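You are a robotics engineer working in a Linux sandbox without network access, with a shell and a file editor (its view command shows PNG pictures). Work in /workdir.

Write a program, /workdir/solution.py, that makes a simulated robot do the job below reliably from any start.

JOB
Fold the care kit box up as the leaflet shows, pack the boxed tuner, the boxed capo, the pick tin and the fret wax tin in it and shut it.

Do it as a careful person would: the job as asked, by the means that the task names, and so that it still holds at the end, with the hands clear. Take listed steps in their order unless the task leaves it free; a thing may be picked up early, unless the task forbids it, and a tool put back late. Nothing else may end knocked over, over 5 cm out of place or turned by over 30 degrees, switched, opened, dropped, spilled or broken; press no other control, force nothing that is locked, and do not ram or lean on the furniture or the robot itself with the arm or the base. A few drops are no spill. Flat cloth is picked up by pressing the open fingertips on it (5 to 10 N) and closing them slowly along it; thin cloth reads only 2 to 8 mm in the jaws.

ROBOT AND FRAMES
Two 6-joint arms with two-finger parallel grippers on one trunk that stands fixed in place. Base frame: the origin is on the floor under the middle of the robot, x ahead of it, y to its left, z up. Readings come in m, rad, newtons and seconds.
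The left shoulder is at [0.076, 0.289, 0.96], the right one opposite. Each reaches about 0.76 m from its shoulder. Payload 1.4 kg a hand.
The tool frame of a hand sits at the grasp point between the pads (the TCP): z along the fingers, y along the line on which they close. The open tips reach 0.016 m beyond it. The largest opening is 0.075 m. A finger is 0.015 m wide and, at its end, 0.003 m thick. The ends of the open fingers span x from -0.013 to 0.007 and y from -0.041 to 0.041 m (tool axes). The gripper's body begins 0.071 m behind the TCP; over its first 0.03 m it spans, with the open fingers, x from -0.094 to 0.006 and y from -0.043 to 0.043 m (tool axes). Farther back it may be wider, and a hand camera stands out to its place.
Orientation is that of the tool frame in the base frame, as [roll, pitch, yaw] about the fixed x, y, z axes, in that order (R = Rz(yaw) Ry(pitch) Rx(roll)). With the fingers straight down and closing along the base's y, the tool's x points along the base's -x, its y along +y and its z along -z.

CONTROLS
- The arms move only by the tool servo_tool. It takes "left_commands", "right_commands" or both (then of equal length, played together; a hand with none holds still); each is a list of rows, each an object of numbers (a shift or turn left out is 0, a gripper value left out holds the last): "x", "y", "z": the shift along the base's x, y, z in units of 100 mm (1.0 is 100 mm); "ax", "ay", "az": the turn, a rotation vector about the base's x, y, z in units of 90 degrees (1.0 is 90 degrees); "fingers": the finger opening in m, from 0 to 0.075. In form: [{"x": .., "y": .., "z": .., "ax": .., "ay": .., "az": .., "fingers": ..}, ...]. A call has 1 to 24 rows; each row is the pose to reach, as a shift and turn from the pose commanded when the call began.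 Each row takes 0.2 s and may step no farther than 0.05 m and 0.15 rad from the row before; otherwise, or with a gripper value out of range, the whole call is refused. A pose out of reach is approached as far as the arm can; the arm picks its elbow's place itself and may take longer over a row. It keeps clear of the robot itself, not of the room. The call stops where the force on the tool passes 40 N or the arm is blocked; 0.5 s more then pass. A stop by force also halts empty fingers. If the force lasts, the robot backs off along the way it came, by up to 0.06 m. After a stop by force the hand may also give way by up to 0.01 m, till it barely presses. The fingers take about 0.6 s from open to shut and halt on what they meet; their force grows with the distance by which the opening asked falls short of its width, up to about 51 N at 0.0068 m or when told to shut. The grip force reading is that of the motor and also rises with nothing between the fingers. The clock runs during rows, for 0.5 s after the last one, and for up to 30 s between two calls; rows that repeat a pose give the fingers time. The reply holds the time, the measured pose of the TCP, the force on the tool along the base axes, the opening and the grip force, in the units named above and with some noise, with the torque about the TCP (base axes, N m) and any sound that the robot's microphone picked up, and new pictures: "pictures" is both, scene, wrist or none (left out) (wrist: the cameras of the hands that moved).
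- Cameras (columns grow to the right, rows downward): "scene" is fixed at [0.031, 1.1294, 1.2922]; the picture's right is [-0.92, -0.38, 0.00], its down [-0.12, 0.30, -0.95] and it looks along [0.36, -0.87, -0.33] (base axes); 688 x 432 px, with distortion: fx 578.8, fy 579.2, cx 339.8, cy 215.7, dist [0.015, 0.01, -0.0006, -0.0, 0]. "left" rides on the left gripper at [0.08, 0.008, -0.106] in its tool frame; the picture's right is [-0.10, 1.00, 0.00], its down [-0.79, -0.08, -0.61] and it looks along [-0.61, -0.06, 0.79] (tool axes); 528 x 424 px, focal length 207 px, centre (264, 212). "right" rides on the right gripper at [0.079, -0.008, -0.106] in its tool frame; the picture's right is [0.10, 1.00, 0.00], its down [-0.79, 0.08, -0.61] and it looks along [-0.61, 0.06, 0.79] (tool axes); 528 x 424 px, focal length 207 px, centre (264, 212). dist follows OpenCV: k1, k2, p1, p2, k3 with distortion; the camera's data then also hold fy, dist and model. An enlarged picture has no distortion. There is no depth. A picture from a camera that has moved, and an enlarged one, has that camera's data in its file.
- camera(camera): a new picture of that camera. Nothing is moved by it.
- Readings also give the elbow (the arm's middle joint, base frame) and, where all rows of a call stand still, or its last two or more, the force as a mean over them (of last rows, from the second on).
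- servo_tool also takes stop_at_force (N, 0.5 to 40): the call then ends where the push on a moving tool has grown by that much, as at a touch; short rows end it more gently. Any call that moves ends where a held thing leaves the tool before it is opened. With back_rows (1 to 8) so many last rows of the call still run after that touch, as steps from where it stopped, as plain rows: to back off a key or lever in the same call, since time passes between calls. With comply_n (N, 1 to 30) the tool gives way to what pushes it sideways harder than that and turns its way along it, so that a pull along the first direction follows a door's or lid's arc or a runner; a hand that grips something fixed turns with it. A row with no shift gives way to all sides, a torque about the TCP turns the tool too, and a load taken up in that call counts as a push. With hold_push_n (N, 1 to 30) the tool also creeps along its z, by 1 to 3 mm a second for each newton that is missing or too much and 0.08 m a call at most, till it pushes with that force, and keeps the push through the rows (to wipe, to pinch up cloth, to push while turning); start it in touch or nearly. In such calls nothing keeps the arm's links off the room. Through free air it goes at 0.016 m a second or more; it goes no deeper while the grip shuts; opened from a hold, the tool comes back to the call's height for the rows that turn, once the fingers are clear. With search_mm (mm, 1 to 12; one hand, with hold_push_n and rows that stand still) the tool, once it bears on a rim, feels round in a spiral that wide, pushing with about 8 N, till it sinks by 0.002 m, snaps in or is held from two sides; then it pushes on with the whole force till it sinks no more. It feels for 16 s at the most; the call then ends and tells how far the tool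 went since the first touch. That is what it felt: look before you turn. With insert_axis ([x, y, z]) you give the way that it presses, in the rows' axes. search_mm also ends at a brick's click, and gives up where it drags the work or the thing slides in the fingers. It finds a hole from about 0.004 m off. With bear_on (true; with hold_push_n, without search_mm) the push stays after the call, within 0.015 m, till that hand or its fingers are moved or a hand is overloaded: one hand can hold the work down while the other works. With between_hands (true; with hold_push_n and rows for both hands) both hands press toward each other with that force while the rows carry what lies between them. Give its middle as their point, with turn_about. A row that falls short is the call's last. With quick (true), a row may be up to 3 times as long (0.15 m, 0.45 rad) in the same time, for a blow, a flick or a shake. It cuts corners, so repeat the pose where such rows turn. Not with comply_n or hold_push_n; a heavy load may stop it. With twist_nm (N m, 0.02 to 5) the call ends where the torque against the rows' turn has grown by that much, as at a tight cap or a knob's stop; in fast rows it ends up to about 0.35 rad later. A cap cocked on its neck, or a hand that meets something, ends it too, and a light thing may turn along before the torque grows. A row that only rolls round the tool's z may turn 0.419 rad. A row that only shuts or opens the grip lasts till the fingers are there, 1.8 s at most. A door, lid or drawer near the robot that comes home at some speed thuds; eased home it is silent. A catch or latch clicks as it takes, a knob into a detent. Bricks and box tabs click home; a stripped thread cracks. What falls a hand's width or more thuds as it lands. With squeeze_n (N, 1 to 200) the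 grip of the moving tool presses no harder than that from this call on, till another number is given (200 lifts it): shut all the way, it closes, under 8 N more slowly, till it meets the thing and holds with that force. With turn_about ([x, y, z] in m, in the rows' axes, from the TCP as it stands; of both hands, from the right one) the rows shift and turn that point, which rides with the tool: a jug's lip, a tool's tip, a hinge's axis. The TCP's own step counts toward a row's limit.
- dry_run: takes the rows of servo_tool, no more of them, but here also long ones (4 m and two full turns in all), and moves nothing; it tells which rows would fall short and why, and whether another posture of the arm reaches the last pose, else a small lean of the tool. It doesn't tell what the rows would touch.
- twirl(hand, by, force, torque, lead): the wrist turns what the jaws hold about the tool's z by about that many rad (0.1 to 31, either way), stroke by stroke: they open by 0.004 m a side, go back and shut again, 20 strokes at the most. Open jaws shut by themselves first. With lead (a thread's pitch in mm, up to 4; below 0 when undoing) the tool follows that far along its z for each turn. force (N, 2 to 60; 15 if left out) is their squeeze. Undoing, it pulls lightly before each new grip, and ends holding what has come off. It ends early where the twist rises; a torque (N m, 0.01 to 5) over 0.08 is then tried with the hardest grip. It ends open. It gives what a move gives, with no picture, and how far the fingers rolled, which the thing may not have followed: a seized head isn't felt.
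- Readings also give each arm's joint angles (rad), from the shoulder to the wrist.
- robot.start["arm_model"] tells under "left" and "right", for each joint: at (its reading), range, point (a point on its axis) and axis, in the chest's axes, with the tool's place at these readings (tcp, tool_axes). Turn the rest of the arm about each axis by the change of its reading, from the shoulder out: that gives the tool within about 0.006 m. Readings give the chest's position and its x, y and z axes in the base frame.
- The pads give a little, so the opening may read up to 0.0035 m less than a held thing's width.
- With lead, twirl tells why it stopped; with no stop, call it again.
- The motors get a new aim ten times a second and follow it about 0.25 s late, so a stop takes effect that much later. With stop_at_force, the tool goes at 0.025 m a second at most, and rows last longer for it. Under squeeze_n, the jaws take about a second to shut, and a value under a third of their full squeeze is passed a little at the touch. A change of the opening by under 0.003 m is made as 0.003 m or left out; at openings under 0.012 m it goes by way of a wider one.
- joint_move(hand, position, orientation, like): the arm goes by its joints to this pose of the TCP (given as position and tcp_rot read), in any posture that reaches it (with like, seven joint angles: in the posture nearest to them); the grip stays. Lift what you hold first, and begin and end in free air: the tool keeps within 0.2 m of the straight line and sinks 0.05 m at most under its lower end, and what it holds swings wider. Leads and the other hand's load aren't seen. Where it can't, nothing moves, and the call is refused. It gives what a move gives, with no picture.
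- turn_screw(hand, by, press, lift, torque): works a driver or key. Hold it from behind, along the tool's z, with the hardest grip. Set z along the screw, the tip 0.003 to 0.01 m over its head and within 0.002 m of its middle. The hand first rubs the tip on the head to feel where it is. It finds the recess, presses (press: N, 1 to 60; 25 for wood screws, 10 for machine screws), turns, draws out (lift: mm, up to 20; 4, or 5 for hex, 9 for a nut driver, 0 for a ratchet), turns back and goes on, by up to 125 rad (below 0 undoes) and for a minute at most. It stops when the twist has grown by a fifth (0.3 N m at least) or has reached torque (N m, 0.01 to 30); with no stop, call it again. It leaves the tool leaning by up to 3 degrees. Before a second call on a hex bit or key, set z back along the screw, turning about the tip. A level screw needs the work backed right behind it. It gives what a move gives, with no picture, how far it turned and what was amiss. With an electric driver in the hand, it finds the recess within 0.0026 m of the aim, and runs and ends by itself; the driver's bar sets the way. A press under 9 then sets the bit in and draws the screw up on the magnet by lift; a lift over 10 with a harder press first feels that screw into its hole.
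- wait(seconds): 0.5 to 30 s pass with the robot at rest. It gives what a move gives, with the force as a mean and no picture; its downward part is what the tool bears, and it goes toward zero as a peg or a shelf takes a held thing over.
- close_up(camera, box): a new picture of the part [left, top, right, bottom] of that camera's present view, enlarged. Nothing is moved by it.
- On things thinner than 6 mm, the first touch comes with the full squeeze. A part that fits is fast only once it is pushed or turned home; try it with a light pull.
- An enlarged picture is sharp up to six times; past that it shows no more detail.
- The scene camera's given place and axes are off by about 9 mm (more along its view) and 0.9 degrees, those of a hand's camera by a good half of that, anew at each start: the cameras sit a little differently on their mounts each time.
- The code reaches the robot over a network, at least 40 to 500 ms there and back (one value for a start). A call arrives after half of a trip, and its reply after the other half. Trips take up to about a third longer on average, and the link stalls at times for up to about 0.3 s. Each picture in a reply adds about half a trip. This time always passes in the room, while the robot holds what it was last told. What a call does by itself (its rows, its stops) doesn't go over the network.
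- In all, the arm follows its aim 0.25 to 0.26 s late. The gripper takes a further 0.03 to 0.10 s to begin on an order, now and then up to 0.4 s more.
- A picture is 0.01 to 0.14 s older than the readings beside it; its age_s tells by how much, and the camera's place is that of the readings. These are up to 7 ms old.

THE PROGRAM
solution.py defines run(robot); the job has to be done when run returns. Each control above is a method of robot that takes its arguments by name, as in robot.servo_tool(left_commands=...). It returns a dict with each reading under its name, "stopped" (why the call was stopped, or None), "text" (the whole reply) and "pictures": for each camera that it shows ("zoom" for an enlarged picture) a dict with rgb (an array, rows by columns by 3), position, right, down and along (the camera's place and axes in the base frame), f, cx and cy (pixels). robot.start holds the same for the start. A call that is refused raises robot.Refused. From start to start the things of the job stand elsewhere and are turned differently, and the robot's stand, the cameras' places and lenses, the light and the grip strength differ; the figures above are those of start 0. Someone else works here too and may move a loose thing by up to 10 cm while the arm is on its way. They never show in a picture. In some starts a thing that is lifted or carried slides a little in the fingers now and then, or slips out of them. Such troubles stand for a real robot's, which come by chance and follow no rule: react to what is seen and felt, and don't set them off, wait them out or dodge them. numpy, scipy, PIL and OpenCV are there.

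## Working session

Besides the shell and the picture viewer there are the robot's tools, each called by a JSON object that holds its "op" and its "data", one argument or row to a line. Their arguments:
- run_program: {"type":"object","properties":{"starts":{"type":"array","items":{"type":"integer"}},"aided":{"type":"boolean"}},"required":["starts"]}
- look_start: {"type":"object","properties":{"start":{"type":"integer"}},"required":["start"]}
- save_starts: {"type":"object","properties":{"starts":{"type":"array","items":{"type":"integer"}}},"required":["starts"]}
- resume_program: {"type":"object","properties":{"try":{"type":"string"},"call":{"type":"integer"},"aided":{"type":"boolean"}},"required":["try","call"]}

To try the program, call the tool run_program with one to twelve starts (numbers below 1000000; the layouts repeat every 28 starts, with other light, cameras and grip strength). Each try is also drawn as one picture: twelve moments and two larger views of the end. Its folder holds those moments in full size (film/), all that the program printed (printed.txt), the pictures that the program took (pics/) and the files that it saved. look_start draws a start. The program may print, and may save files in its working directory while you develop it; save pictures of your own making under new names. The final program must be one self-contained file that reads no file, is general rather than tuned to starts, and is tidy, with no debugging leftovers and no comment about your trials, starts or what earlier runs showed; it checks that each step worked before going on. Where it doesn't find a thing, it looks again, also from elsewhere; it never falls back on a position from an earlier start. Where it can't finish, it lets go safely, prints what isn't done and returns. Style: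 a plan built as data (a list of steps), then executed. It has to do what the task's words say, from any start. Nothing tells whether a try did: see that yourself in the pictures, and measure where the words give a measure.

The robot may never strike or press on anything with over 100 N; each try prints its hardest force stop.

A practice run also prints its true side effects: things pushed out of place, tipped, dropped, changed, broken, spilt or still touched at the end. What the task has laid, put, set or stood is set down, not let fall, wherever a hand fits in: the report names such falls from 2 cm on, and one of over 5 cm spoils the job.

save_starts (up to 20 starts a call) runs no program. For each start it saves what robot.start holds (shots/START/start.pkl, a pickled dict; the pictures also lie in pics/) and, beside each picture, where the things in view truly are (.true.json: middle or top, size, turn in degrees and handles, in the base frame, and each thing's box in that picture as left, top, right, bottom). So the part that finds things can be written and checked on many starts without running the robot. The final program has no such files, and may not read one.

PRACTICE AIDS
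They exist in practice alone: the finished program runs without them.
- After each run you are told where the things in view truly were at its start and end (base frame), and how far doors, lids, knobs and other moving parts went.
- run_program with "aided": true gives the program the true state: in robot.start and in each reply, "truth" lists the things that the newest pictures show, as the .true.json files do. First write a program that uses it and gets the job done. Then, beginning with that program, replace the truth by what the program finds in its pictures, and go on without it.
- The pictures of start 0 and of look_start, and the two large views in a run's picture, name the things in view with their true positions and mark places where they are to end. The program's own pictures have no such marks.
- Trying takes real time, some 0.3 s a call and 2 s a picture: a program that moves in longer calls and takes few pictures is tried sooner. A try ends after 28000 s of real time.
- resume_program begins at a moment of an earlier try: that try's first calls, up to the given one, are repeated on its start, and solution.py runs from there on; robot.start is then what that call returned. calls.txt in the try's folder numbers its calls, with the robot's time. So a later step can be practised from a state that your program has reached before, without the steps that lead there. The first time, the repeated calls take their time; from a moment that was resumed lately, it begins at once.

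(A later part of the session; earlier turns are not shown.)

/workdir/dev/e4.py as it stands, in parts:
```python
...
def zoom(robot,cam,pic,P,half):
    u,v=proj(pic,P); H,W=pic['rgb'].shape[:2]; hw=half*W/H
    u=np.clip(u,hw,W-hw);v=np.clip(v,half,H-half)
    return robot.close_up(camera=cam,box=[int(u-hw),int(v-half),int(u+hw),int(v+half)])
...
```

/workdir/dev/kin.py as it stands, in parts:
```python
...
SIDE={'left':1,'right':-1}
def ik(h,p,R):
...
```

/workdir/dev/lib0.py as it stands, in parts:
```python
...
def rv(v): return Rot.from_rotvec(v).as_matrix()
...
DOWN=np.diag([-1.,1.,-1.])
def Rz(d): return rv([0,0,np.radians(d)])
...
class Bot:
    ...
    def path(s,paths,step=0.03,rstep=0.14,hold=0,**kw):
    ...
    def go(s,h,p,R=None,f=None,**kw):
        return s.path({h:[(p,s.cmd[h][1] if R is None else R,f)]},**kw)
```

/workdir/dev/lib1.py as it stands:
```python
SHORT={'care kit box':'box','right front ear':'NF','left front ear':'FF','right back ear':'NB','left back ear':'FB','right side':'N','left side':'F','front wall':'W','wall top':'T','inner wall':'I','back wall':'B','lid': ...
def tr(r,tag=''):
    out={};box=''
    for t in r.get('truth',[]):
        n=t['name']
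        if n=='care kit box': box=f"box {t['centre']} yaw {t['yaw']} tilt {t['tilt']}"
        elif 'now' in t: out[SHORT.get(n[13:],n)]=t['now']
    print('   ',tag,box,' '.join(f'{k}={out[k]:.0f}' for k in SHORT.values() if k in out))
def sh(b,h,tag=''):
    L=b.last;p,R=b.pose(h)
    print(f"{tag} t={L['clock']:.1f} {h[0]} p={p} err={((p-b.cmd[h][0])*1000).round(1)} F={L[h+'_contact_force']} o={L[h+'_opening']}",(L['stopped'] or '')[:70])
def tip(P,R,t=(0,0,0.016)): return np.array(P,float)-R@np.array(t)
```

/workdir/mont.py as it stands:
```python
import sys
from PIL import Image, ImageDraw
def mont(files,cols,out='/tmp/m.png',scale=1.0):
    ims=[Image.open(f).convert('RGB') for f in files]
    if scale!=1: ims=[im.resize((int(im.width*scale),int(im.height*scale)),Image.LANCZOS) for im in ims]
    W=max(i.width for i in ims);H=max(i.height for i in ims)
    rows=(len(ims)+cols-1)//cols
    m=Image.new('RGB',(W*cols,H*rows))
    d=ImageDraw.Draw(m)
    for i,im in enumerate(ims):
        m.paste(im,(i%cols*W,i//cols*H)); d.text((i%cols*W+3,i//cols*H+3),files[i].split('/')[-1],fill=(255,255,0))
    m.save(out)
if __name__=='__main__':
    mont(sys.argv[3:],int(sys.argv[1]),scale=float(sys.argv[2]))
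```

```bash
cd /workdir; ls runs/007*/pics/*.png | xargs -n1 basename | tr '\n' ' '; python3 - <<'E'
import glob,json,numpy as np,cv2
fs=sorted(glob.glob('/workdir/runs/007*/pics/*zoom.png'))
poses=[([0.4004,0.3991,0.8616],[-1,-0.0055,-0.0056,-0.0076,0.8553,0.518,0.002,0.5181,-0.8553]),([0.3987,0.3997,0.8584],[-0.0164,0.9997,-0.0186,0.8545,0.0237,0.519,0.5193,-0.0073,-0.8546]),([0.3986,0.3989,0.8575],[-0.0164,0.9998,-0.0136,0.8545,0.0211,0.5191,0.5193,-0.0031,-0.8546])]
out=[]
for i in range(6):
    im=cv2.imread(fs[i]); j=json.load(open(fs[i][:-3]+'json'))
    im=(255*(im/255.)**0.55).astype(np.uint8)
    p,R=poses[i//2]; R=np.array(R).reshape(3,3)
    def pr(t):
        d=np.array(p)+R@t-j['position']; z=d@j['along']
        return (int(j['cx']+j['f']*(d@j['right'])/z),int(j['cy']+j['f']*(d@j['down'])/z))
    st=0.02 if i%2==0 else 0.01
    for a in np.arange(-0.12,0.121,st):
        for z in np.arange(-0.2,0.021,st):
            t=np.array([a,0,z]) if i<2 else np.array([0,a,z])
            cv2.circle(im,pr(t),3 if abs(a)<1e-6 and abs(z)<1e-6 else 1,(0,0,255),-1)
    out.append(cv2.resize(im,(688,432)))
cv2.imwrite('/tmp/m.png',np.vstack([np.hstack(out[0::2]),np.hstack(out[1::2])]))
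E
```

```text
000_left.png 000_right.png 000_scene.png 004_zoom.png 005_zoom.png 008_zoom.png 009_zoom.png 011_zoom.png 012_zoom.png 015_right.png 016_zoom.png 017_zoom.png 018_zoom.png 021_left.png 022_zoom.png 023_left.png 025_zoom.png 
```

View /tmp/m.png

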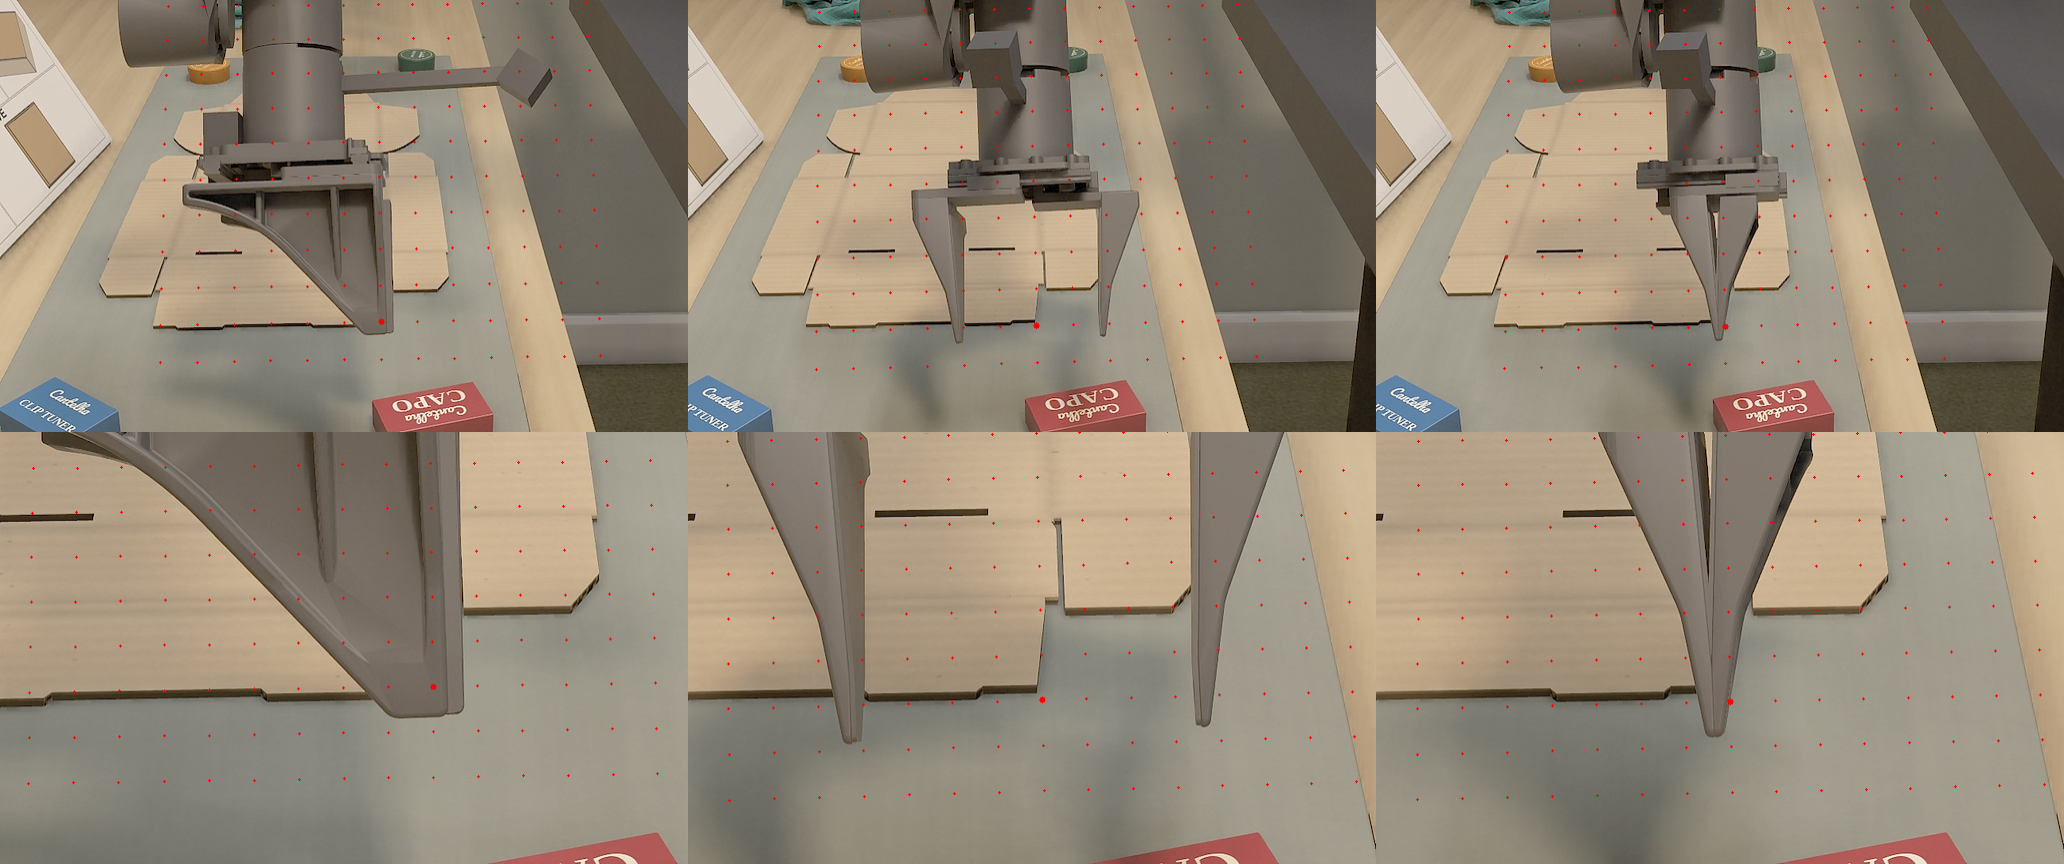

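```bash
cd /workdir; cd runs/007*/pics; python3 -c "
from PIL import Image
Image.open('023_left.png').rotate(180).save('/tmp/a.png');Image.open('025_zoom.png').rotate(180).save('/tmp/b.png')"; python3 /workdir/mont.py 3 1 015_right.png 016_zoom.png 017_zoom.png 018_zoom.png 022_zoom.png /tmp/b.png
```

```text
(no output)
```

View /tmp/m.png

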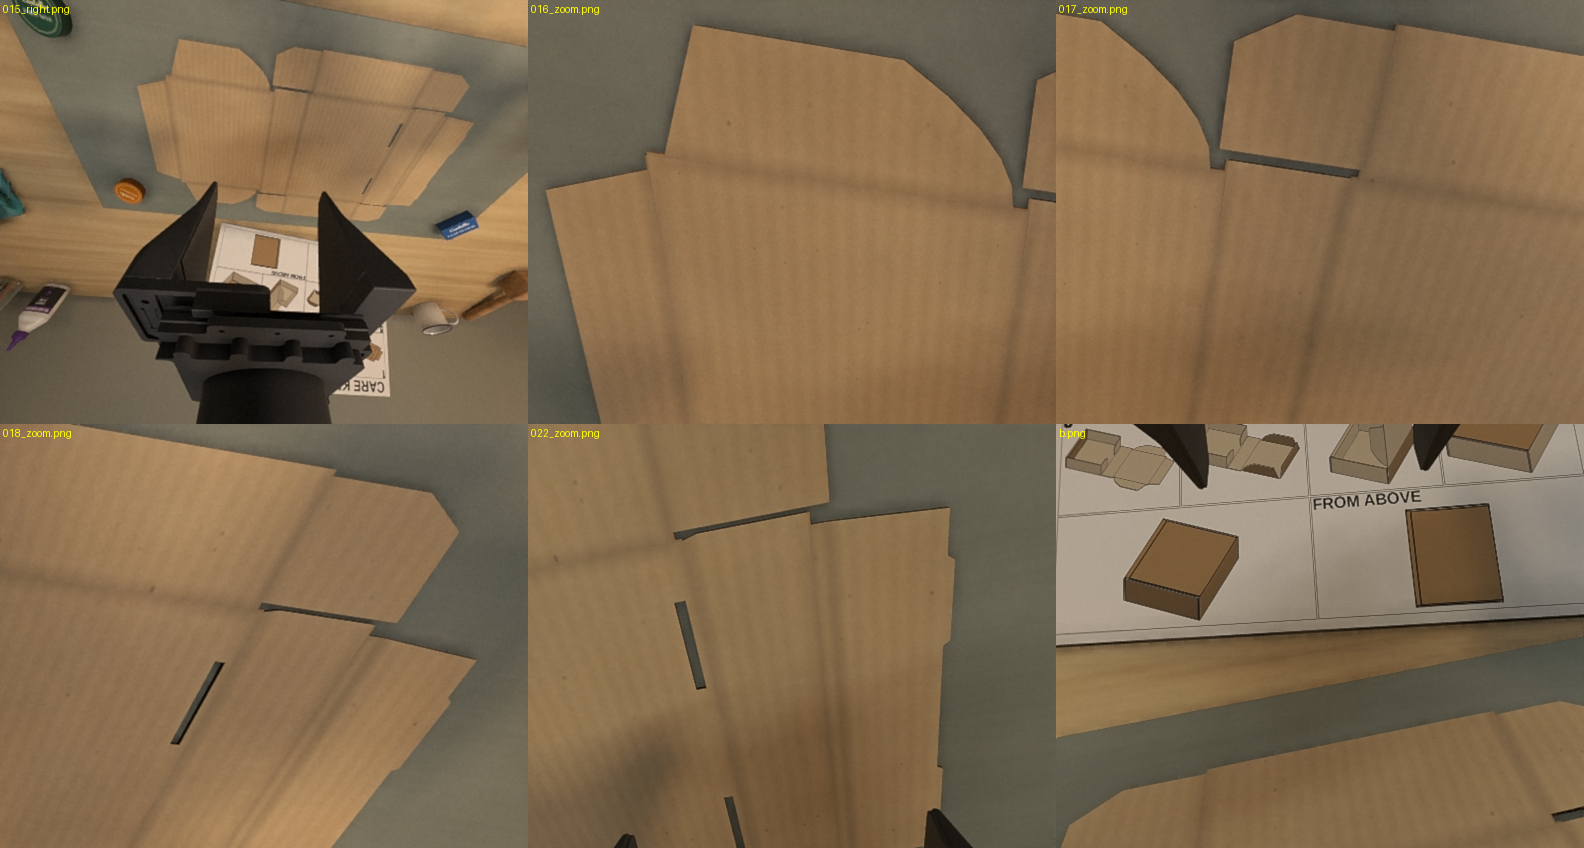

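```bash
cd /workdir; cat > /tmp/r.py <<'E'
import glob,json,numpy as np,cv2
from scipy.optimize import least_squares
from scipy.spatial.transform import Rotation as Rot
D=glob.glob('/workdir/runs/007*/pics')[0]
J={k:json.load(open(f'{D}/{k}.json')) for k in('016_zoom','017_zoom','018_zoom','015_right')}
obs=[('016_zoom',118,152,-82,-267.8),('017_zoom',340,25,-134.5,-73.3),('018_zoom',336,46,-134.5,73.2),('018_zoom',375,201,-86.5,131.6),('017_zoom',171,160,-86.5,-124.6),('015_right',180,179,82,-267.8),('015_right',414,204,86.5,131.6)]
j=J['015_right']; R0=np.array([j['right'],j['down'],j['along']]); p0=np.array(j['position'])-[0.481,0.061,0.756]
def pr(x,k,P):
    d=(P-p0-x[:3])@(R0@Rot.from_rotvec(x[3:]).as_matrix()).T; j=J[k]
    return np.stack([j['cx']+j['f']*d[...,0]/d[...,2],j['cy']+j['f']*d[...,1]/d[...,2]],-1)
def res(x): return np.concatenate([pr(x,k,np.array([a,b,0])/1000)-[u,v] for k,u,v,a,b in obs])
s=least_squares(res,np.zeros(6)); print(s.x[:3]*1000,np.degrees(s.x[3:]),s.fun.round(1))
S=4
xs=np.arange(-145,145,1/S); ys=np.arange(-320,195,1/S)
X,Y=np.meshgrid(xs,ys,indexing='ij'); P=np.stack([X,Y,0*X],-1)/1000
out=np.zeros(X.shape+(3,),np.uint8)
for k in ('015_right','016_zoom','017_zoom','018_zoom'):
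    uv=pr(s.x,k,P).astype(np.float32); im=cv2.imread(f'{D}/{k}.png')
    w=cv2.remap(im,uv[...,0]-.5,uv[...,1]-.5,cv2.INTER_CUBIC); m=(uv[...,0]>2)&(uv[...,0]<526)&(uv[...,1]>2)&(uv[...,1]<422)
    out[m]=w[m]
for x in range(-140,141,10):
    for y in range(-320,195,10):
        cv2.circle(out,((y+320)*S,(x+145)*S),2 if x%50==0 and y%50==0 else 1,(255,0,0),-1)
cv2.imwrite('/tmp/m.png',out[:640])
E
python3 /tmp/r.py
```

```text
[ 21.11051953 -13.96386174  10.35717953] [ 0.4449311  -5.73991872 -1.31703117] [  0.4   2.2   1.4  -2.3  -7.8  -3.2   8.9   3.1   2.7  -1.1   0.7   5.4
 -25.2   3.3]
```

View /tmp/m.png

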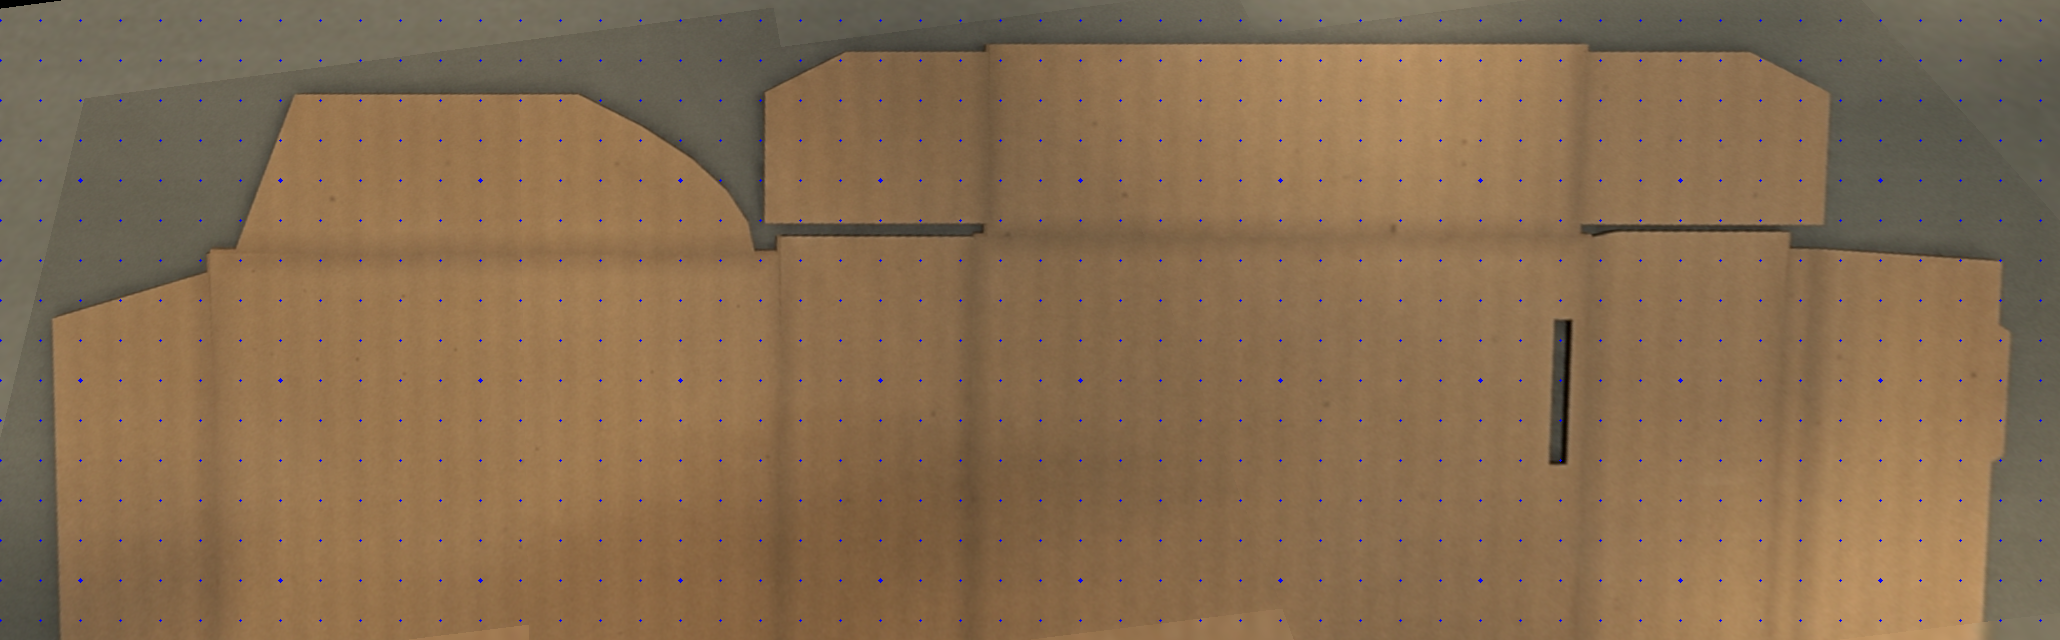

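```bash
cd /workdir; python3 - <<'E'
s=open('/tmp/r.py').read()
s=s.replace("S=4\n","""S=4
x0=s.x.copy()
def px(c,r): return pr(x0,'016_zoom',np.array([r/4-145,c/4-320,0])/1000)
L=[(px(211,280),1,-267.8),(px(218,600),1,-267.8),(px(780,280),1,-124.6),(px(779,600),1,-124.6),(px(976,280),1,-76.6),(px(971,600),1,-76.6),(px(1594,280),1,76.5),(px(1582,600),1,76.5),(px(1786,280),1,124.6),(px(1775,600),1,124.6),(px(1815,280),1,131.6),(px(1803,600),1,131.6),(px(300,254),0,-82),(px(700,256),0,-82),(px(1020,233),0,-86.5),(px(1550,232),0,-86.5),(px(1000,44),0,-134.5),(px(1580,44),0,-134.5)]
def back(x,uv):
    j=J['016_zoom']; d=np.array([(uv[0]-j['cx'])/j['f'],(uv[1]-j['cy'])/j['f'],1])@(R0@Rot.from_rotvec(x[3:]).as_matrix()); o=p0+x[:3]
    return (o-d*o[2]/d[2])*1000
s=least_squares(lambda x:np.array([back(x,uv)[a]-v for uv,a,v in L]),x0); print(s.x[:3]*1000,np.degrees(s.x[3:]),s.fun.round(1))
for c,r in [(53,319),(208,272),(208,251),(236,248),(294,95),(580,94),(645,129),(693,158),(728,191),(748,223),(754,251),(778,251),(778,236),(974,235),(984,233),(984,223),(765,223),(765,92),(846,52),(986,52),(986,44),(1588,44),(1588,52),(1752,52),(1830,93),(1824,224),(1582,225),(1582,234),(1612,232),(1789,232),(1789,247),(2002,261),(2000,325),(2010,332),(2004,455),(1991,463),(1554,320),(1572,320),(1567,464),(1549,464)]:
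    print(back(s.x,px(c,r))[:2].round(1),end=' ')
""")
s=s.replace("out[:640]","cv2.resize(out,None,fx=.6,fy=.6,interpolation=cv2.INTER_AREA)")
exec(s)
E
```

```text
[ 21.11051953 -13.96386174  10.35717953] [ 0.4449311  -5.73991872 -1.31703117] [  0.4   2.2   1.4  -2.3  -7.8  -3.2   8.9   3.1   2.7  -1.1   0.7   5.4
 -25.2   3.3]
[  5.43979728 -10.37858856   7.8847868 ] [ 1.07267564 -3.02768653 -1.11477133] [ 0.   0.1 -0.4 -0.5  0.5 -0.1  0.6  0.1 -0.3  0.  -0.1  0.  -0.1  0.5
 -0.6 -0.7  0.3  0.7]
[ -65.7 -307.9] [ -77.6 -268.5] [ -82.9 -268.4] [ -83.6 -261.3] [-122.  -246.1] [-122.1 -174.7] [-113.3 -158.6] [-106.1 -146.6] [ -97.8 -137.9] [ -89.8 -132.9] [ -82.7 -131.5] [ -82.7 -125.5] [ -86.5 -125.5] [-86.7 -76.7] [-87.2 -74.2] [-89.7 -74.2] [ -89.7 -128.7] [-122.5 -128.7] [-132.4 -108.7] [-132.3  -74.1] [-134.3  -74.1] [-133.8   73.8] [-131.9   73.9] [-131.7  113.9] [-121.6  133.3] [-89.1 133.1] [-89.   73.7] [-86.7  73.8] [-87.2  81.1] [-87.1 124.6] [-83.4 124.8] [-79.8 177.1] [-63.8 177.3] [-62.1 179.9] [-31.1 179.8] [-29.1 176.7] [-65.2  67.5] [-65.2  71.9] [-28.8  71.8] [-28.8  67.3] 
```

View /tmp/m.png

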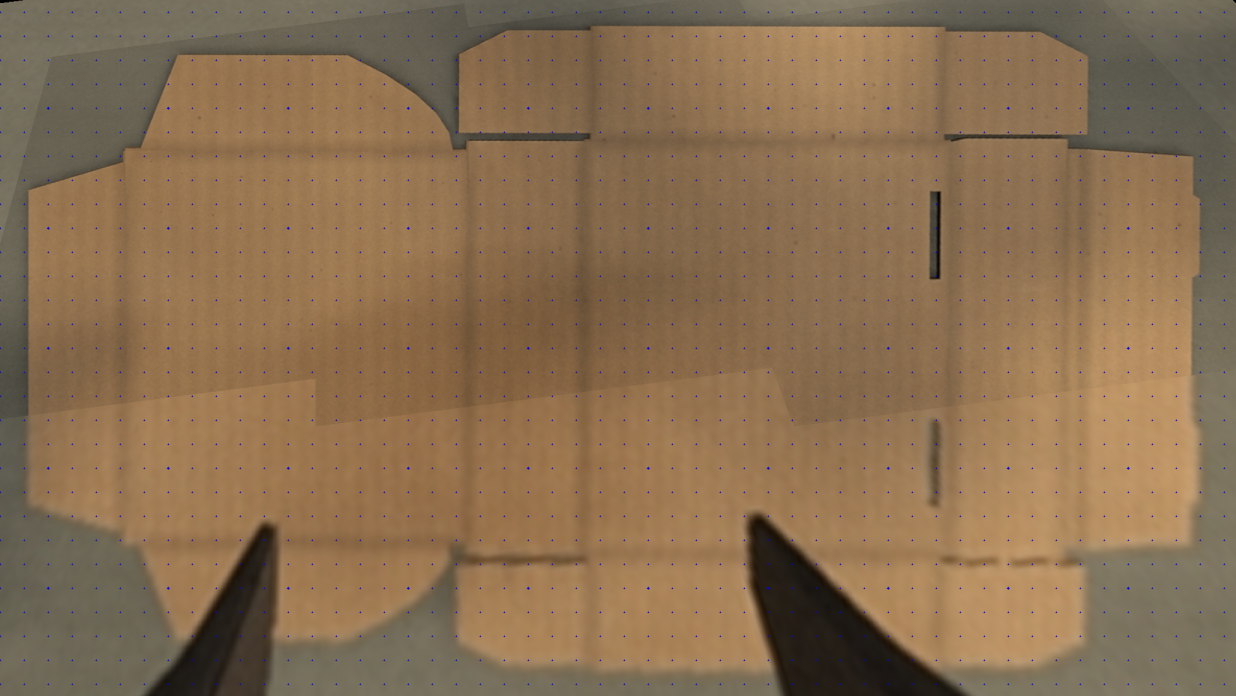

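```bash
cd /workdir; cat >> dev/lib1.py <<'E'
def ori(yaw,lx=0,ly=0):
    """hand yawed about the vertical, its wrist leaning lx degrees toward +x and ly toward +y"""
    return rv(np.radians([-ly,lx,0]))@Rz(yaw)@DOWN
def low(P,R,f=0.0):
    """TCP that puts the lowest corner of the tips at P"""
    C=np.array([[x,y,0.016] for x in(-0.010,0.005) for y in(-0.0025-f/2,0.0025+f/2)])@R.T
    w=np.exp(-(C[:,2]-C[:,2].min())/0.0007); m=w@C/w.sum(); m[2]=C[:,2].min()
    return np.array(P,float)-m
E
cat > dev/geo.py <<'E'
from scipy.spatial import cKDTree
def _box(x,y,z,d=0.005):
    g=np.stack(np.meshgrid(*[np.linspace(a,b,max(2,int((b-a)/d)+1)) for a,b in(x,y,z)],indexing='ij'),-1)
    m=np.ones(g.shape[:3],bool); m[1:-1,1:-1,1:-1]=False
    return g[m]
def _cyl(a,b,r,d=0.008):
    a,b=np.array(a,float),np.array(b,float); u=(b-a)/np.linalg.norm(b-a)
    e=np.cross(u,[0.3,0.5,0.81]); e/=np.linalg.norm(e); f=np.cross(u,e)
    t=np.linspace(0,2*np.pi,int(2*np.pi*r/d)+3); ring=np.outer(np.cos(t),e)+np.outer(np.sin(t),f)
    return np.concatenate([(np.linspace(a,b,int(np.linalg.norm(b-a)/d)+2)[:,None]+r*ring).reshape(-1,3),a+ring*r/2,b+ring*r/2])
def finger_pts(f,s):
    P=[]
    for h in np.arange(0,0.0751,0.0025):
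        x0=np.interp(h,[0,.01,.02,.04,.055,.065,.07,.075],[-.011,-.019,-.027,-.045,-.06,-.085,-.093,-.093])
        t=np.interp(h,[0,.028,.065,.075],[.0025,.007,.02,.02]); g=np.interp(h,[0,.015,.075],[0,0,.004])
        for x in np.linspace(x0,0.005,int((0.005-x0)/0.003)+2):
            P+=[[x,s*(f/2+g),0.016-h],[x,s*(f/2+t),0.016-h]]
        for y in np.linspace(g,t,4): P+=[[x0,s*(f/2+y),0.016-h],[0.005,s*(f/2+y),0.016-h]]
    return np.array(P)
_BODY=np.concatenate([_box((-.092,.004),(-.042,.042),(-.086,-.06)),_cyl([-.044,0,-.086],[-.044,0,-.19],.027),_box((-.09,-.07),(-.012,.012),(-.1,-.086))])
def hand_parts(h,f):
    s=SIDE[h]
    return {'f+':finger_pts(f,1),'f-':finger_pts(f,-1),'body':_BODY,'cam':np.concatenate([_box((.072,.1),(s*.008-.011,s*.008+.011),(-.128,-.1)),_cyl([-.02,0,-.115],[.08,s*.008,-.115],.006)])}
def arm_parts(h,p,R,f):
    s=SIDE[h]; q,_=ik(h,p,R); A=rv([0,0,-s*q[0]]); Y=lambda t:rv([0,t,0]); O=np.array([0.06,0.3*s,0.96])
    sh_=np.array([0.02,0,0]); el=sh_+Y(q[1])@[0,0,0.264]; j5=el+Y(q[1]+q[2]-np.pi/2)@[0.245,0,0.06]; fa=el+Y(q[1]+q[2]-np.pi/2)@[0.04,0,0.06]
    phi=q[1]+q[2]+q[3]-np.pi; W=j5+Y(phi)@[0,0,-0.074]
    arm=np.concatenate([_cyl(sh_,el,.035,.012),_cyl(fa,j5,.028,.012),_cyl(j5-[0,.035,0],j5+[0,.035,0],.03),_cyl(W+Y(phi)@[.03,0,0],W+Y(phi)@[.078,0,0],.029),_cyl(j5,W+Y(phi)@[.035,0,0],.025)])
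    out={k:p+v@R.T for k,v in hand_parts(h,f).items()}; out['arm']=O+arm@A.T
    return out
def clear(L,Rr):
    a=arm_parts('left',*L); b=arm_parts('right',*Rr)
    return min((round(float(cKDTree(v).query(w)[0].min())*1000),k,m) for k,v in a.items() for m,w in b.items())
E
cat > /tmp/t.py <<'E'
for f in('lib0','kin','lib1','geo'): exec(open(f'/workdir/dev/{f}.py').read())
cx,cy=0.363,0.07
Rl=ori(-90,0,20); Rr=ori(60,-10,-25)
for x,z in((0.15,0.753),(0.087,0.79),(0.05,0.785)):
    L=(low([cx+x,cy+0.04,z],Rl),Rl,0); R=(low([cx,cy-0.05,0.756],Rr),Rr,0)
    print(ik('left',*L[:2]),ik('right',*R[:2])[1],clear(L,R))
E
python3 /tmp/t.py
cat > dev/e3.py <<'E'
def run(robot):
    b=Bot(robot)
    T={t['name']:t for t in robot.start['truth']}
    c=np.array(T['care kit box']['centre']); cx,cy=c[:2]
    Rl=ori(-90,0,20); Rr=ori(60,-10,-25)
    ex=cx+0.1345; y=cy+0.04
    b.path({'right':[(low([cx,cy-0.05,0.82],Rr),Rr,0),(low([cx,cy-0.05,0.765],Rr),Rr,0)],'left':[(low([ex+0.015,y,0.82],Rl),Rl,0),(low([ex+0.015,y,0.765],Rl),Rl,0)]},hold=2)
    b.path({'right':[(low([cx,cy-0.05,0.746],Rr),Rr,0)],'left':[(low([ex+0.015,y,0.748],Rl),Rl,0)]},step=0.005,hold=2,pictures='both')
    sh(b,'left');sh(b,'right');tr(b.last)
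    robot.close_up(camera='left',box=[200,130,320,230])
    b.go('left',low([ex-0.004,y,0.749],Rl),step=0.003,hold=2,pictures='both'); sh(b,'left');tr(b.last)
    robot.close_up(camera='left',box=[200,130,320,230])
    for a in (10,25,50,75,90):
        t=np.radians(a)
        b.go('left',low([cx+0.087+0.044*np.cos(t),y,0.752+0.040*np.sin(t)],Rl),step=0.004,hold=2,pictures='both'); sh(b,'left',str(a));tr(b.last)
    for dx in (0,-0.01,-0.02,-0.03):
        b.go('left',low([cx+0.087+dx,y,0.78],Rl),step=0.004,hold=2,pictures='wrist'); sh(b,'left',str(dx));tr(b.last)
        b.go('left',low([cx+0.087+0.04,y,0.78],Rl),step=0.01,hold=2,pictures='wrist'); tr(b.last,'released')
    b.last=robot.wait(seconds=10)
    tr(robot.camera(camera='left'),'10 s')
E
./mk e3
```

```text
(array([ 0.3661,  0.9874,  1.1926,  0.832 ,  1.2458, -1.1834]), np.float64(0.5740456293789958)) 1.211072055873071 (40, 'body', 'body')
(array([ 0.419 ,  0.6977,  1.5691,  0.7278,  1.253 , -1.1282]), np.float64(0.8072385610846926)) 1.211072055873071 (6, 'body', 'body')
(array([ 0.4572,  0.592 ,  1.7741,  0.6162,  1.2589, -1.0884]), np.float64(0.9188457888097681)) 1.211072055873071 (1, 'body', 'body')
```

{"op": "run_program", "data": {
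  "starts": [8],
  "aided": true
}}

```text
start 8: the program ran to its end; ended at 50 s after 20 calls; force stops 0; side effects: care box is still touched; picture: runs/008_start8/film.png
truly, at the start (base frame, m): care kit box middle [0.363, 0.07, 0.754], turned -180.0 degrees; boxed tuner middle [0.394, 0.38, 0.764], turned 10.0 degrees; care kit box inside top [0.363, 0.069, 0.756], turned -180.0 degrees; boxed capo middle [0.293, 0.299, 0.762], turned 104.0 degrees; pick tin middle [0.47, -0.313, 0.761], turned -131.0 degrees; fret wax tin middle [0.283, -0.338, 0.762], turned -48.0 degrees; care kit box right front ear middle [0.252, 0.172, 0.754], turned to -0.0 degrees (shut 90.0, open 0.0); care kit box front wall middle [0.362, 0.171, 0.754], turned to -0.0 degrees (shut 90.0, open 0.0); care kit box right side middle [0.252, 0.07, 0.754], turned to 0.0 degrees (shut 90.0, open 0.0); care kit box wall top middle [0.362, 0.199, 0.754], turned to -0.0 degrees (shut 90.0, open 0.0); care kit box right lid wing middle [0.264, -0.13, 0.754], turned to 0.0 degrees (shut 90.0, open 0.0); care kit box right back ear middle [0.253, -0.031, 0.754], turned to 0.0 degrees (shut 90.0, open 0.0); care kit box inner wall middle [0.362, 0.225, 0.754], turned to 0.0 degrees (shut 90.0, open 0.0); packing board middle [0.363, 0.024, 0.746], turned -90.0 degrees; care kit box lid middle [0.364, -0.126, 0.754], turned to 0.0 degrees (shut 90.0, open 0.0); care kit box back wall middle [0.364, -0.03, 0.754], turned to -0.0 degrees (shut 90.0, open 0.0)
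truly, at the end (base frame, m): care kit box middle [0.367, 0.077, 0.754], turned -179.0 degrees; boxed tuner middle [0.394, 0.38, 0.764], turned 10.0 degrees; care kit box inside top [0.367, 0.075, 0.756], turned -179.0 degrees; boxed capo middle [0.293, 0.3, 0.762], turned 104.0 degrees; pick tin middle [0.47, -0.312, 0.761], turned -131.0 degrees; fret wax tin middle [0.283, -0.338, 0.762], turned -48.0 degrees; packing board middle [0.364, 0.024, 0.746], turned -90.0 degrees; care kit box back wall middle [0.368, -0.024, 0.754], turned to 0.1 degrees (shut 90.0, open 0.0); care kit box left side middle [0.477, 0.078, 0.755], turned to 1.2 degrees (shut 90.0, open 0.0); care kit box left front ear middle [0.476, 0.18, 0.755], turned to -0.0 degrees (shut 90.0, open 0.0); care kit box right back ear middle [0.257, -0.025, 0.755], turned to 0.2 degrees (shut 90.0, open 0.0); care kit box left back ear middle [0.478, -0.023, 0.755], turned to 0.2 degrees (shut 90.0, open 0.0); care kit box right side middle [0.256, 0.076, 0.755], turned to 0.1 degrees (shut 90.0, open 0.0); care kit box lid middle [0.369, -0.12, 0.755], turned to -0.1 degrees (shut 90.0, open 0.0); care kit box front wall middle [0.366, 0.177, 0.754], turned to -0.0 degrees (shut 90.0, open 0.0); care kit box wall top middle [0.366, 0.205, 0.755], turned to -0.0 degrees (shut 90.0, open 0.0)
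truly, parts that move: care kit box right front ear turns from 90 (shut) to 0 (open) degrees: -0 at the start, -0 to -0 on the way, -0 at the end; care kit box front wall turns from 90 (shut) to 0 (open) degrees: -0 at the start, -0 to -0 on the way, -0 at the end; care kit box right side turns from 90 (shut) to 0 (open) degrees: 0 at the start, 0 to 0.1 on the way, 0.1 at the end; care kit box wall top turns from 90 (shut) to 0 (open) degrees: -0 at the start, -0 to -0 on the way, -0 at the end; care kit box right lid wing turns from 90 (shut) to 0 (open) degrees: 0 at the start, 0 to 0 on the way, 0 at the end; care kit box right back ear turns from 90 (shut) to 0 (open) degrees: 0 at the start, 0 to 0.2 on the way, 0.2 at the end; care kit box inner wall turns from 90 (shut) to 0 (open) degrees: 0 at the start, 0 to 0 on the way, 0 at the end; care kit box lid turns from 90 (shut) to 0 (open) degrees: 0 at the start, -0.1 to 0 on the way, -0.1 at the end
1  0.1118 0.7675] err=[-1.5  1.   2.8] F=[-0.5, -0.4, 2.5] o=0.0 
 t=5.5 r p=[0.3593 0.0151 0.7712] err=[-2.8 -2.3  8.5] F=[-5.8, -8.5, 24.2] o=0.0 
     box [0.363, 0.071, 0.754] yaw -180.0 tilt 0 FF=-0 NB=0 FB=0 N=0 F=0 W=-0 T=-0 B=0 L=-0
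 t=8.1 l p=[0.503  0.1111 0.7639] err=[ 9.5  0.3 -1.8] F=[7.9, 0.0, -2.6] o=0.0 
     box [0.363, 0.071, 0.754] yaw -180.0 tilt 0 FF=-0 NB=0 FB=0 N=0 F=0 W=-0 T=-0 B=0 L=-0
10 t=9.8 l p=[0.4944 0.112  0.7722] err=[ 1.1  1.2 -3.5] F=[-0.5, 0.4, -2.5] o=0.0 
     box [0.363, 0.071, 0.754] yaw -180.0 tilt 0 FF=-0 NB=0 FB=0 N=0 F=1 W=-0 T=-0 B=0 L=-0
25 t=11.4 l p=[0.4918 0.1105 0.7845] err=[ 1.9 -0.3 -1.1] F=[5.6, -1.6, -1.2] o=0.0 
     box [0.364, 0.071, 0.754] yaw -180.0 tilt 0 FF=-0 NB=0 FB=0 N=0 F=1 W=-0 T=-0 B=0 L=-0
50 t=13.4 l p=[0.4801 0.1112 0.7979] err=[ 1.8  0.4 -1.5] F=[5.8, -1.8, -2.3] o=0.0 
     box [0.364, 0.072, 0.754] yaw -180.0 tilt 0 FF=-0 NB=0 FB=0 N=0 F=1 W=-0 T=-0 B=0 L=-0
75 t=15.4 l p=[0.4599 0.1127 0.8054] err=[-1.5  1.9 -2. ] F=[6.1, -1.5, 0.0] o=0.0 
     box [0.364, 0.072, 0.754] yaw -180.0 tilt 0 FF=-0 NB=0 FB=0 N=0 F=1 W=-0 T=-0 B=0 L=-0
90 t=17.1 l p=[0.4475 0.1122 0.8064] err=[-2.5  1.4 -2.3] F=[5.1, -2.0, -1.6] o=0.0 
     box [0.364, 0.072, 0.754] yaw -180.0 tilt 0 FF=-0 NB=0 FB=0 N=0 F=1 W=-0 T=-0 B=0 L=-0
0 t=18.9 l p=[0.4494 0.1126 0.7994] err=[-0.6  1.8  2.7] F=[0.0, 0.4, 1.5] o=0.0 
     box [0.364, 0.073, 0.754] yaw -180.0 tilt 0 FF=-0 NB=0 FB=0 N=0 F=1 W=-0 T=-0 B=0 L=-0
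    released box [0.365, 0.073, 0.754] yaw -180.0 tilt 0 FF=-0 NB=0 FB=0 N=0 F=1 W=-0 T=-0 B=0 L=-0
-0.01 t=24.2 l p=[0.4497 0.1145 0.797 ] err=[9.7 3.7 0.3] F=[7.6, 0.7, 0.2] o=0.0 
     box [0.365, 0.073, 0.754] yaw -180.0 tilt 0 FF=-0 NB=0 FB=0 N=0 F=1 W=-0 T=-0 B=0 L=-0
    released box [0.365, 0.074, 0.754] yaw -180.0 tilt 0 FF=-0 NB=0 FB=0 N=0 F=1 W=-0 T=-0 B=0 L=-0
-0.02 t=30.2 l p=[0.4471 0.115  0.7982] err=[17.1  4.2  1.5] F=[11.1, 2.4, 0.1] o=0.0 
     box [0.365, 0.074, 0.754] yaw -180.0 tilt 0 FF=-0 NB=0 FB=0 N=0 F=1 W=-0 T=-0 B=0 L=-0
    released box [0.366, 0.075, 0.754] yaw -180.0 tilt 0 FF=-0 NB=0 FB=0 N=0 F=1 W=-0 T=-0 B=0 L=-0
-0.03 t=37.0 l p=[0.4456 0.1161 0.7999] err=[25.6  5.3  3.2] F=[14.3, 7.6, 3.1] o=0.0 
     box [0.366, 0.075, 0.754] yaw -180.0 tilt 0 FF=-0 NB=0 FB=0 N=0 F=1 W=-0 T=-0 B=0 L=-0
    released box [0.366, 0.075, 0.754] yaw -180.0 tilt 0 FF=-0 NB=0 FB=0 N=0 F=1 W=-0 T=-0 B=0 L=-0
    10 s box [0.367, 0.077, 0.754] yaw -179.0 tilt 0 FF=-0 NB=0 FB=0 N=0 F=1 W=-0 T=-0 B=0 L=-0
```

```bash
cd /workdir; head -1 runs/008*/printed.txt;  ls runs/008*/pics/*.png | xargs -n1 basename | tr '\n' ' '; python3 mont.py 2 1 $(ls runs/008*/pics/*zoom.png)
```

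```text
 t=5.5 l p=[0.511  0.1118 0.7675] err=[-1.5  1.   2.8] F=[-0.5, -0.4, 2.5] o=0.0 
000_left.png 000_right.png 000_scene.png 002_left.png 002_right.png 002_scene.png 003_zoom.png 004_left.png 004_scene.png 005_zoom.png 006_left.png 006_scene.png 007_left.png 007_scene.png 008_left.png 008_scene.png 009_left.png 009_scene.png 010_left.png 010_scene.png 011_left.png 012_left.png 013_left.png 015_left.png 016_left.png 018_left.png 019_left.png 021_left.png 024_left.png 
```

View /tmp/m.png

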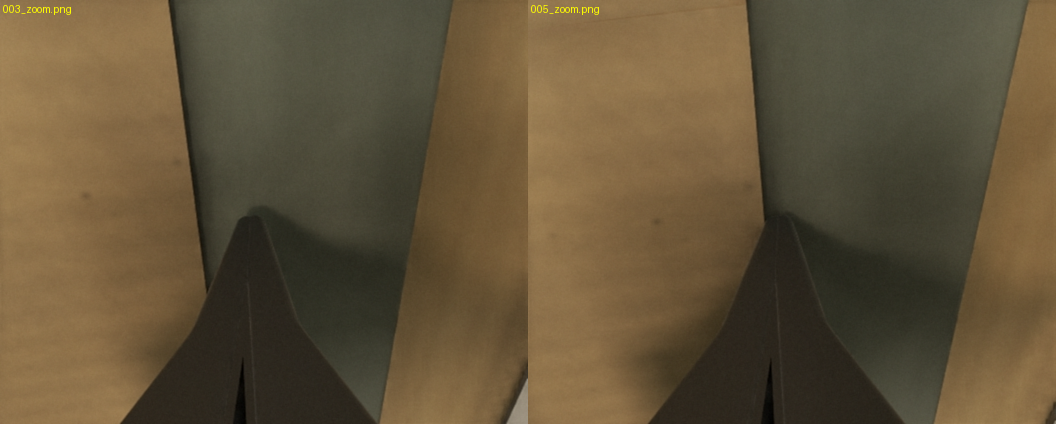

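```bash
cd /workdir; cat >> dev/lib1.py <<'E'
def truth(r): return {SHORT.get(t['name'][13:],SHORT.get(t['name'],t['name'])):t for t in r.get('truth',[])}
def ang(r,*names):
    T=truth(r); return ' '.join(f"{n}={T[n]['now']:.1f}" if n in T else f'{n}=?' for n in names)
E
cat > dev/e5.py <<'E'
def run(robot):
    b=Bot(robot)
    cx,cy=truth(robot.start)['box']['centre'][:2]
    Rr=ori(30,-10,-25)
    b.go('right',low([cx,cy-0.06,0.82],Rr),Rr,0); b.go('right',low([cx,cy-0.06,0.762],Rr),hold=5)
    b.go('right',low([cx,cy-0.06,0.748],Rr),step=0.005,hold=2); sh(b,'right')
    ex=cx+0.1345; y=cy+0.04
    for name,R,f,t,push in (('closed vertical',ori(-90,0,20),0,[0,-0.0025,0],0.018),('pad',ori(-90,-6,20),0.06,[0,0.03,0],0.012),('xface',ori(0,-6,25),0,[0.005,0,0],0.012),('closed in',ori(-90,14,20),0,[0,-0.0025,0],0.012)):
        print(name)
        if R[0,1]<-0.5: t=np.array(t)*[1,-1,1]
        def P(x,z):
            p=low([x,y,z],R,f); p[0]=x-(R@(np.array(t)+[0,0,0.016]))[0]; return p
        if ik('left',P(ex+0.015,0.76),R)[1]<0: print('no reach'); continue
        b.go('left',P(ex+0.005,0.79),R,f); b.go('left',P(ex+0.015,0.76),hold=2)
        b.go('left',P(ex+0.015,0.748),step=0.005,hold=2); sh(b,'left','down')
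        b.go('left',P(ex-push+0.003,0.749),step=0.004,hold=2,pictures='wrist'); sh(b,'left',ang(b.last,'F'))
        for z in (0.753,0.756,0.759,0.763,0.77):
            b.go('left',P(ex-push+0.003,z),step=0.002,pictures='wrist'); sh(b,'left',ang(b.last,'F'))
        tr(b.last)
        if truth(b.last)['F']['now']>8: break
        cx,cy=truth(b.last)['box']['centre'][:2]; ex=cx+0.1345
E
./mk e5
```

```text
(no output)
```

{"op": "run_program", "data": {
  "starts": [8],
  "aided": true
}}

```text
start 8: the program ran to its end; ended at 8 s after 4 calls; force stops 0; side effects: care box is still touched; picture: runs/009_start8/film.png
truly, at the start (base frame, m): care kit box middle [0.363, 0.07, 0.754], turned -180.0 degrees; boxed tuner middle [0.394, 0.38, 0.764], turned 10.0 degrees; care kit box inside top [0.363, 0.069, 0.756], turned -180.0 degrees; boxed capo middle [0.293, 0.299, 0.762], turned 104.0 degrees; pick tin middle [0.47, -0.313, 0.761], turned -131.0 degrees; fret wax tin middle [0.283, -0.338, 0.762], turned -48.0 degrees; care kit box right front ear middle [0.252, 0.172, 0.754], turned to -0.0 degrees (shut 90.0, open 0.0); care kit box front wall middle [0.362, 0.171, 0.754], turned to -0.0 degrees (shut 90.0, open 0.0); care kit box right side middle [0.252, 0.07, 0.754], turned to 0.0 degrees (shut 90.0, open 0.0); care kit box wall top middle [0.362, 0.199, 0.754], turned to -0.0 degrees (shut 90.0, open 0.0); care kit box right lid wing middle [0.264, -0.13, 0.754], turned to 0.0 degrees (shut 90.0, open 0.0); care kit box right back ear middle [0.253, -0.031, 0.754], turned to 0.0 degrees (shut 90.0, open 0.0); care kit box inner wall middle [0.362, 0.225, 0.754], turned to 0.0 degrees (shut 90.0, open 0.0); packing board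 middle [0.363, 0.024, 0.746], turned -90.0 degrees; care kit box lid middle [0.364, -0.126, 0.754], turned to 0.0 degrees (shut 90.0, open 0.0); care kit box back wall middle [0.364, -0.03, 0.754], turned to -0.0 degrees (shut 90.0, open 0.0)
truly, at the end (base frame, m): care kit box middle [0.363, 0.071, 0.754], turned -180.0 degrees; boxed tuner middle [0.394, 0.38, 0.764], turned 10.0 degrees; care kit box inside top [0.363, 0.069, 0.756], turned -180.0 degrees; boxed capo middle [0.293, 0.299, 0.762], turned 104.0 degrees; pick tin middle [0.47, -0.313, 0.761], turned -131.0 degrees; fret wax tin middle [0.283, -0.338, 0.762], turned -48.0 degrees; packing board middle [0.363, 0.024, 0.746], turned -90.0 degrees; care kit box back wall middle [0.364, -0.03, 0.754], turned to 0.1 degrees (shut 90.0, open 0.0); care kit box right back ear middle [0.253, -0.03, 0.754], turned to 0.1 degrees (shut 90.0, open 0.0); care kit box left back ear middle [0.474, -0.029, 0.754], turned to 0.1 degrees (shut 90.0, open 0.0); care kit box lid middle [0.365, -0.125, 0.755], turned to -0.0 degrees (shut 90.0, open 0.0); care kit box right side middle [0.253, 0.07, 0.754], turned to 0.1 degrees (shut 90.0, open 0.0); care kit box left side middle [0.474, 0.072, 0.754], turned to 0.1 degrees (shut 90.0, open 0.0); care kit box right lid wing middle [0.264, -0.129, 0.755], turned to -0.0 degrees (shut 90.0, open 0.0); care kit box left lid wing middle [0.465, -0.128, 0.755], turned to -0.0 degrees (shut 90.0, open 0.0); care kit box front wall middle [0.363, 0.172, 0.755], turned to -0.0 degrees (shut 90.0, open 0.0)
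truly, parts that move: care kit box right front ear turns from 90 (shut) to 0 (open) degrees: -0 at the start, -0 to -0 on the way, -0 at the end; care kit box front wall turns from 90 (shut) to 0 (open) degrees: -0 at the start, -0 to -0 on the way, -0 at the end; care kit box right side turns from 90 (shut) to 0 (open) degrees: 0 at the start, 0 to 0.1 on the way, 0.1 at the end; care kit box wall top turns from 90 (shut) to 0 (open) degrees: -0 at the start, -0 to -0 on the way, -0 at the end; care kit box right lid wing turns from 90 (shut) to 0 (open) degrees: 0 at the start, 0 to 0 on the way, -0 at the end; care kit box right back ear turns from 90 (shut) to 0 (open) degrees: 0 at the start, 0 to 0.1 on the way, 0.1 at the end; care kit box inner wall turns from 90 (shut) to 0 (open) degrees: 0 at the start, 0 to 0 on the way, 0 at the end; care kit box lid turns from 90 (shut) to 0 (open) degrees: 0 at the start, 0 to 0 on the way, -0 at the end
 t=5.7 r p=[0.3607 0.0049 0.7716] err=[-2.8 -2.   6.9] F=[-3.9, -7.5, 19.7] o=0.0 
closed vertical
SHORT left hand out of reach, approached as far as the arm can row 7 (row 7: the arm would meet the other arm; short by 0.02 m and 0.105 rad)
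```

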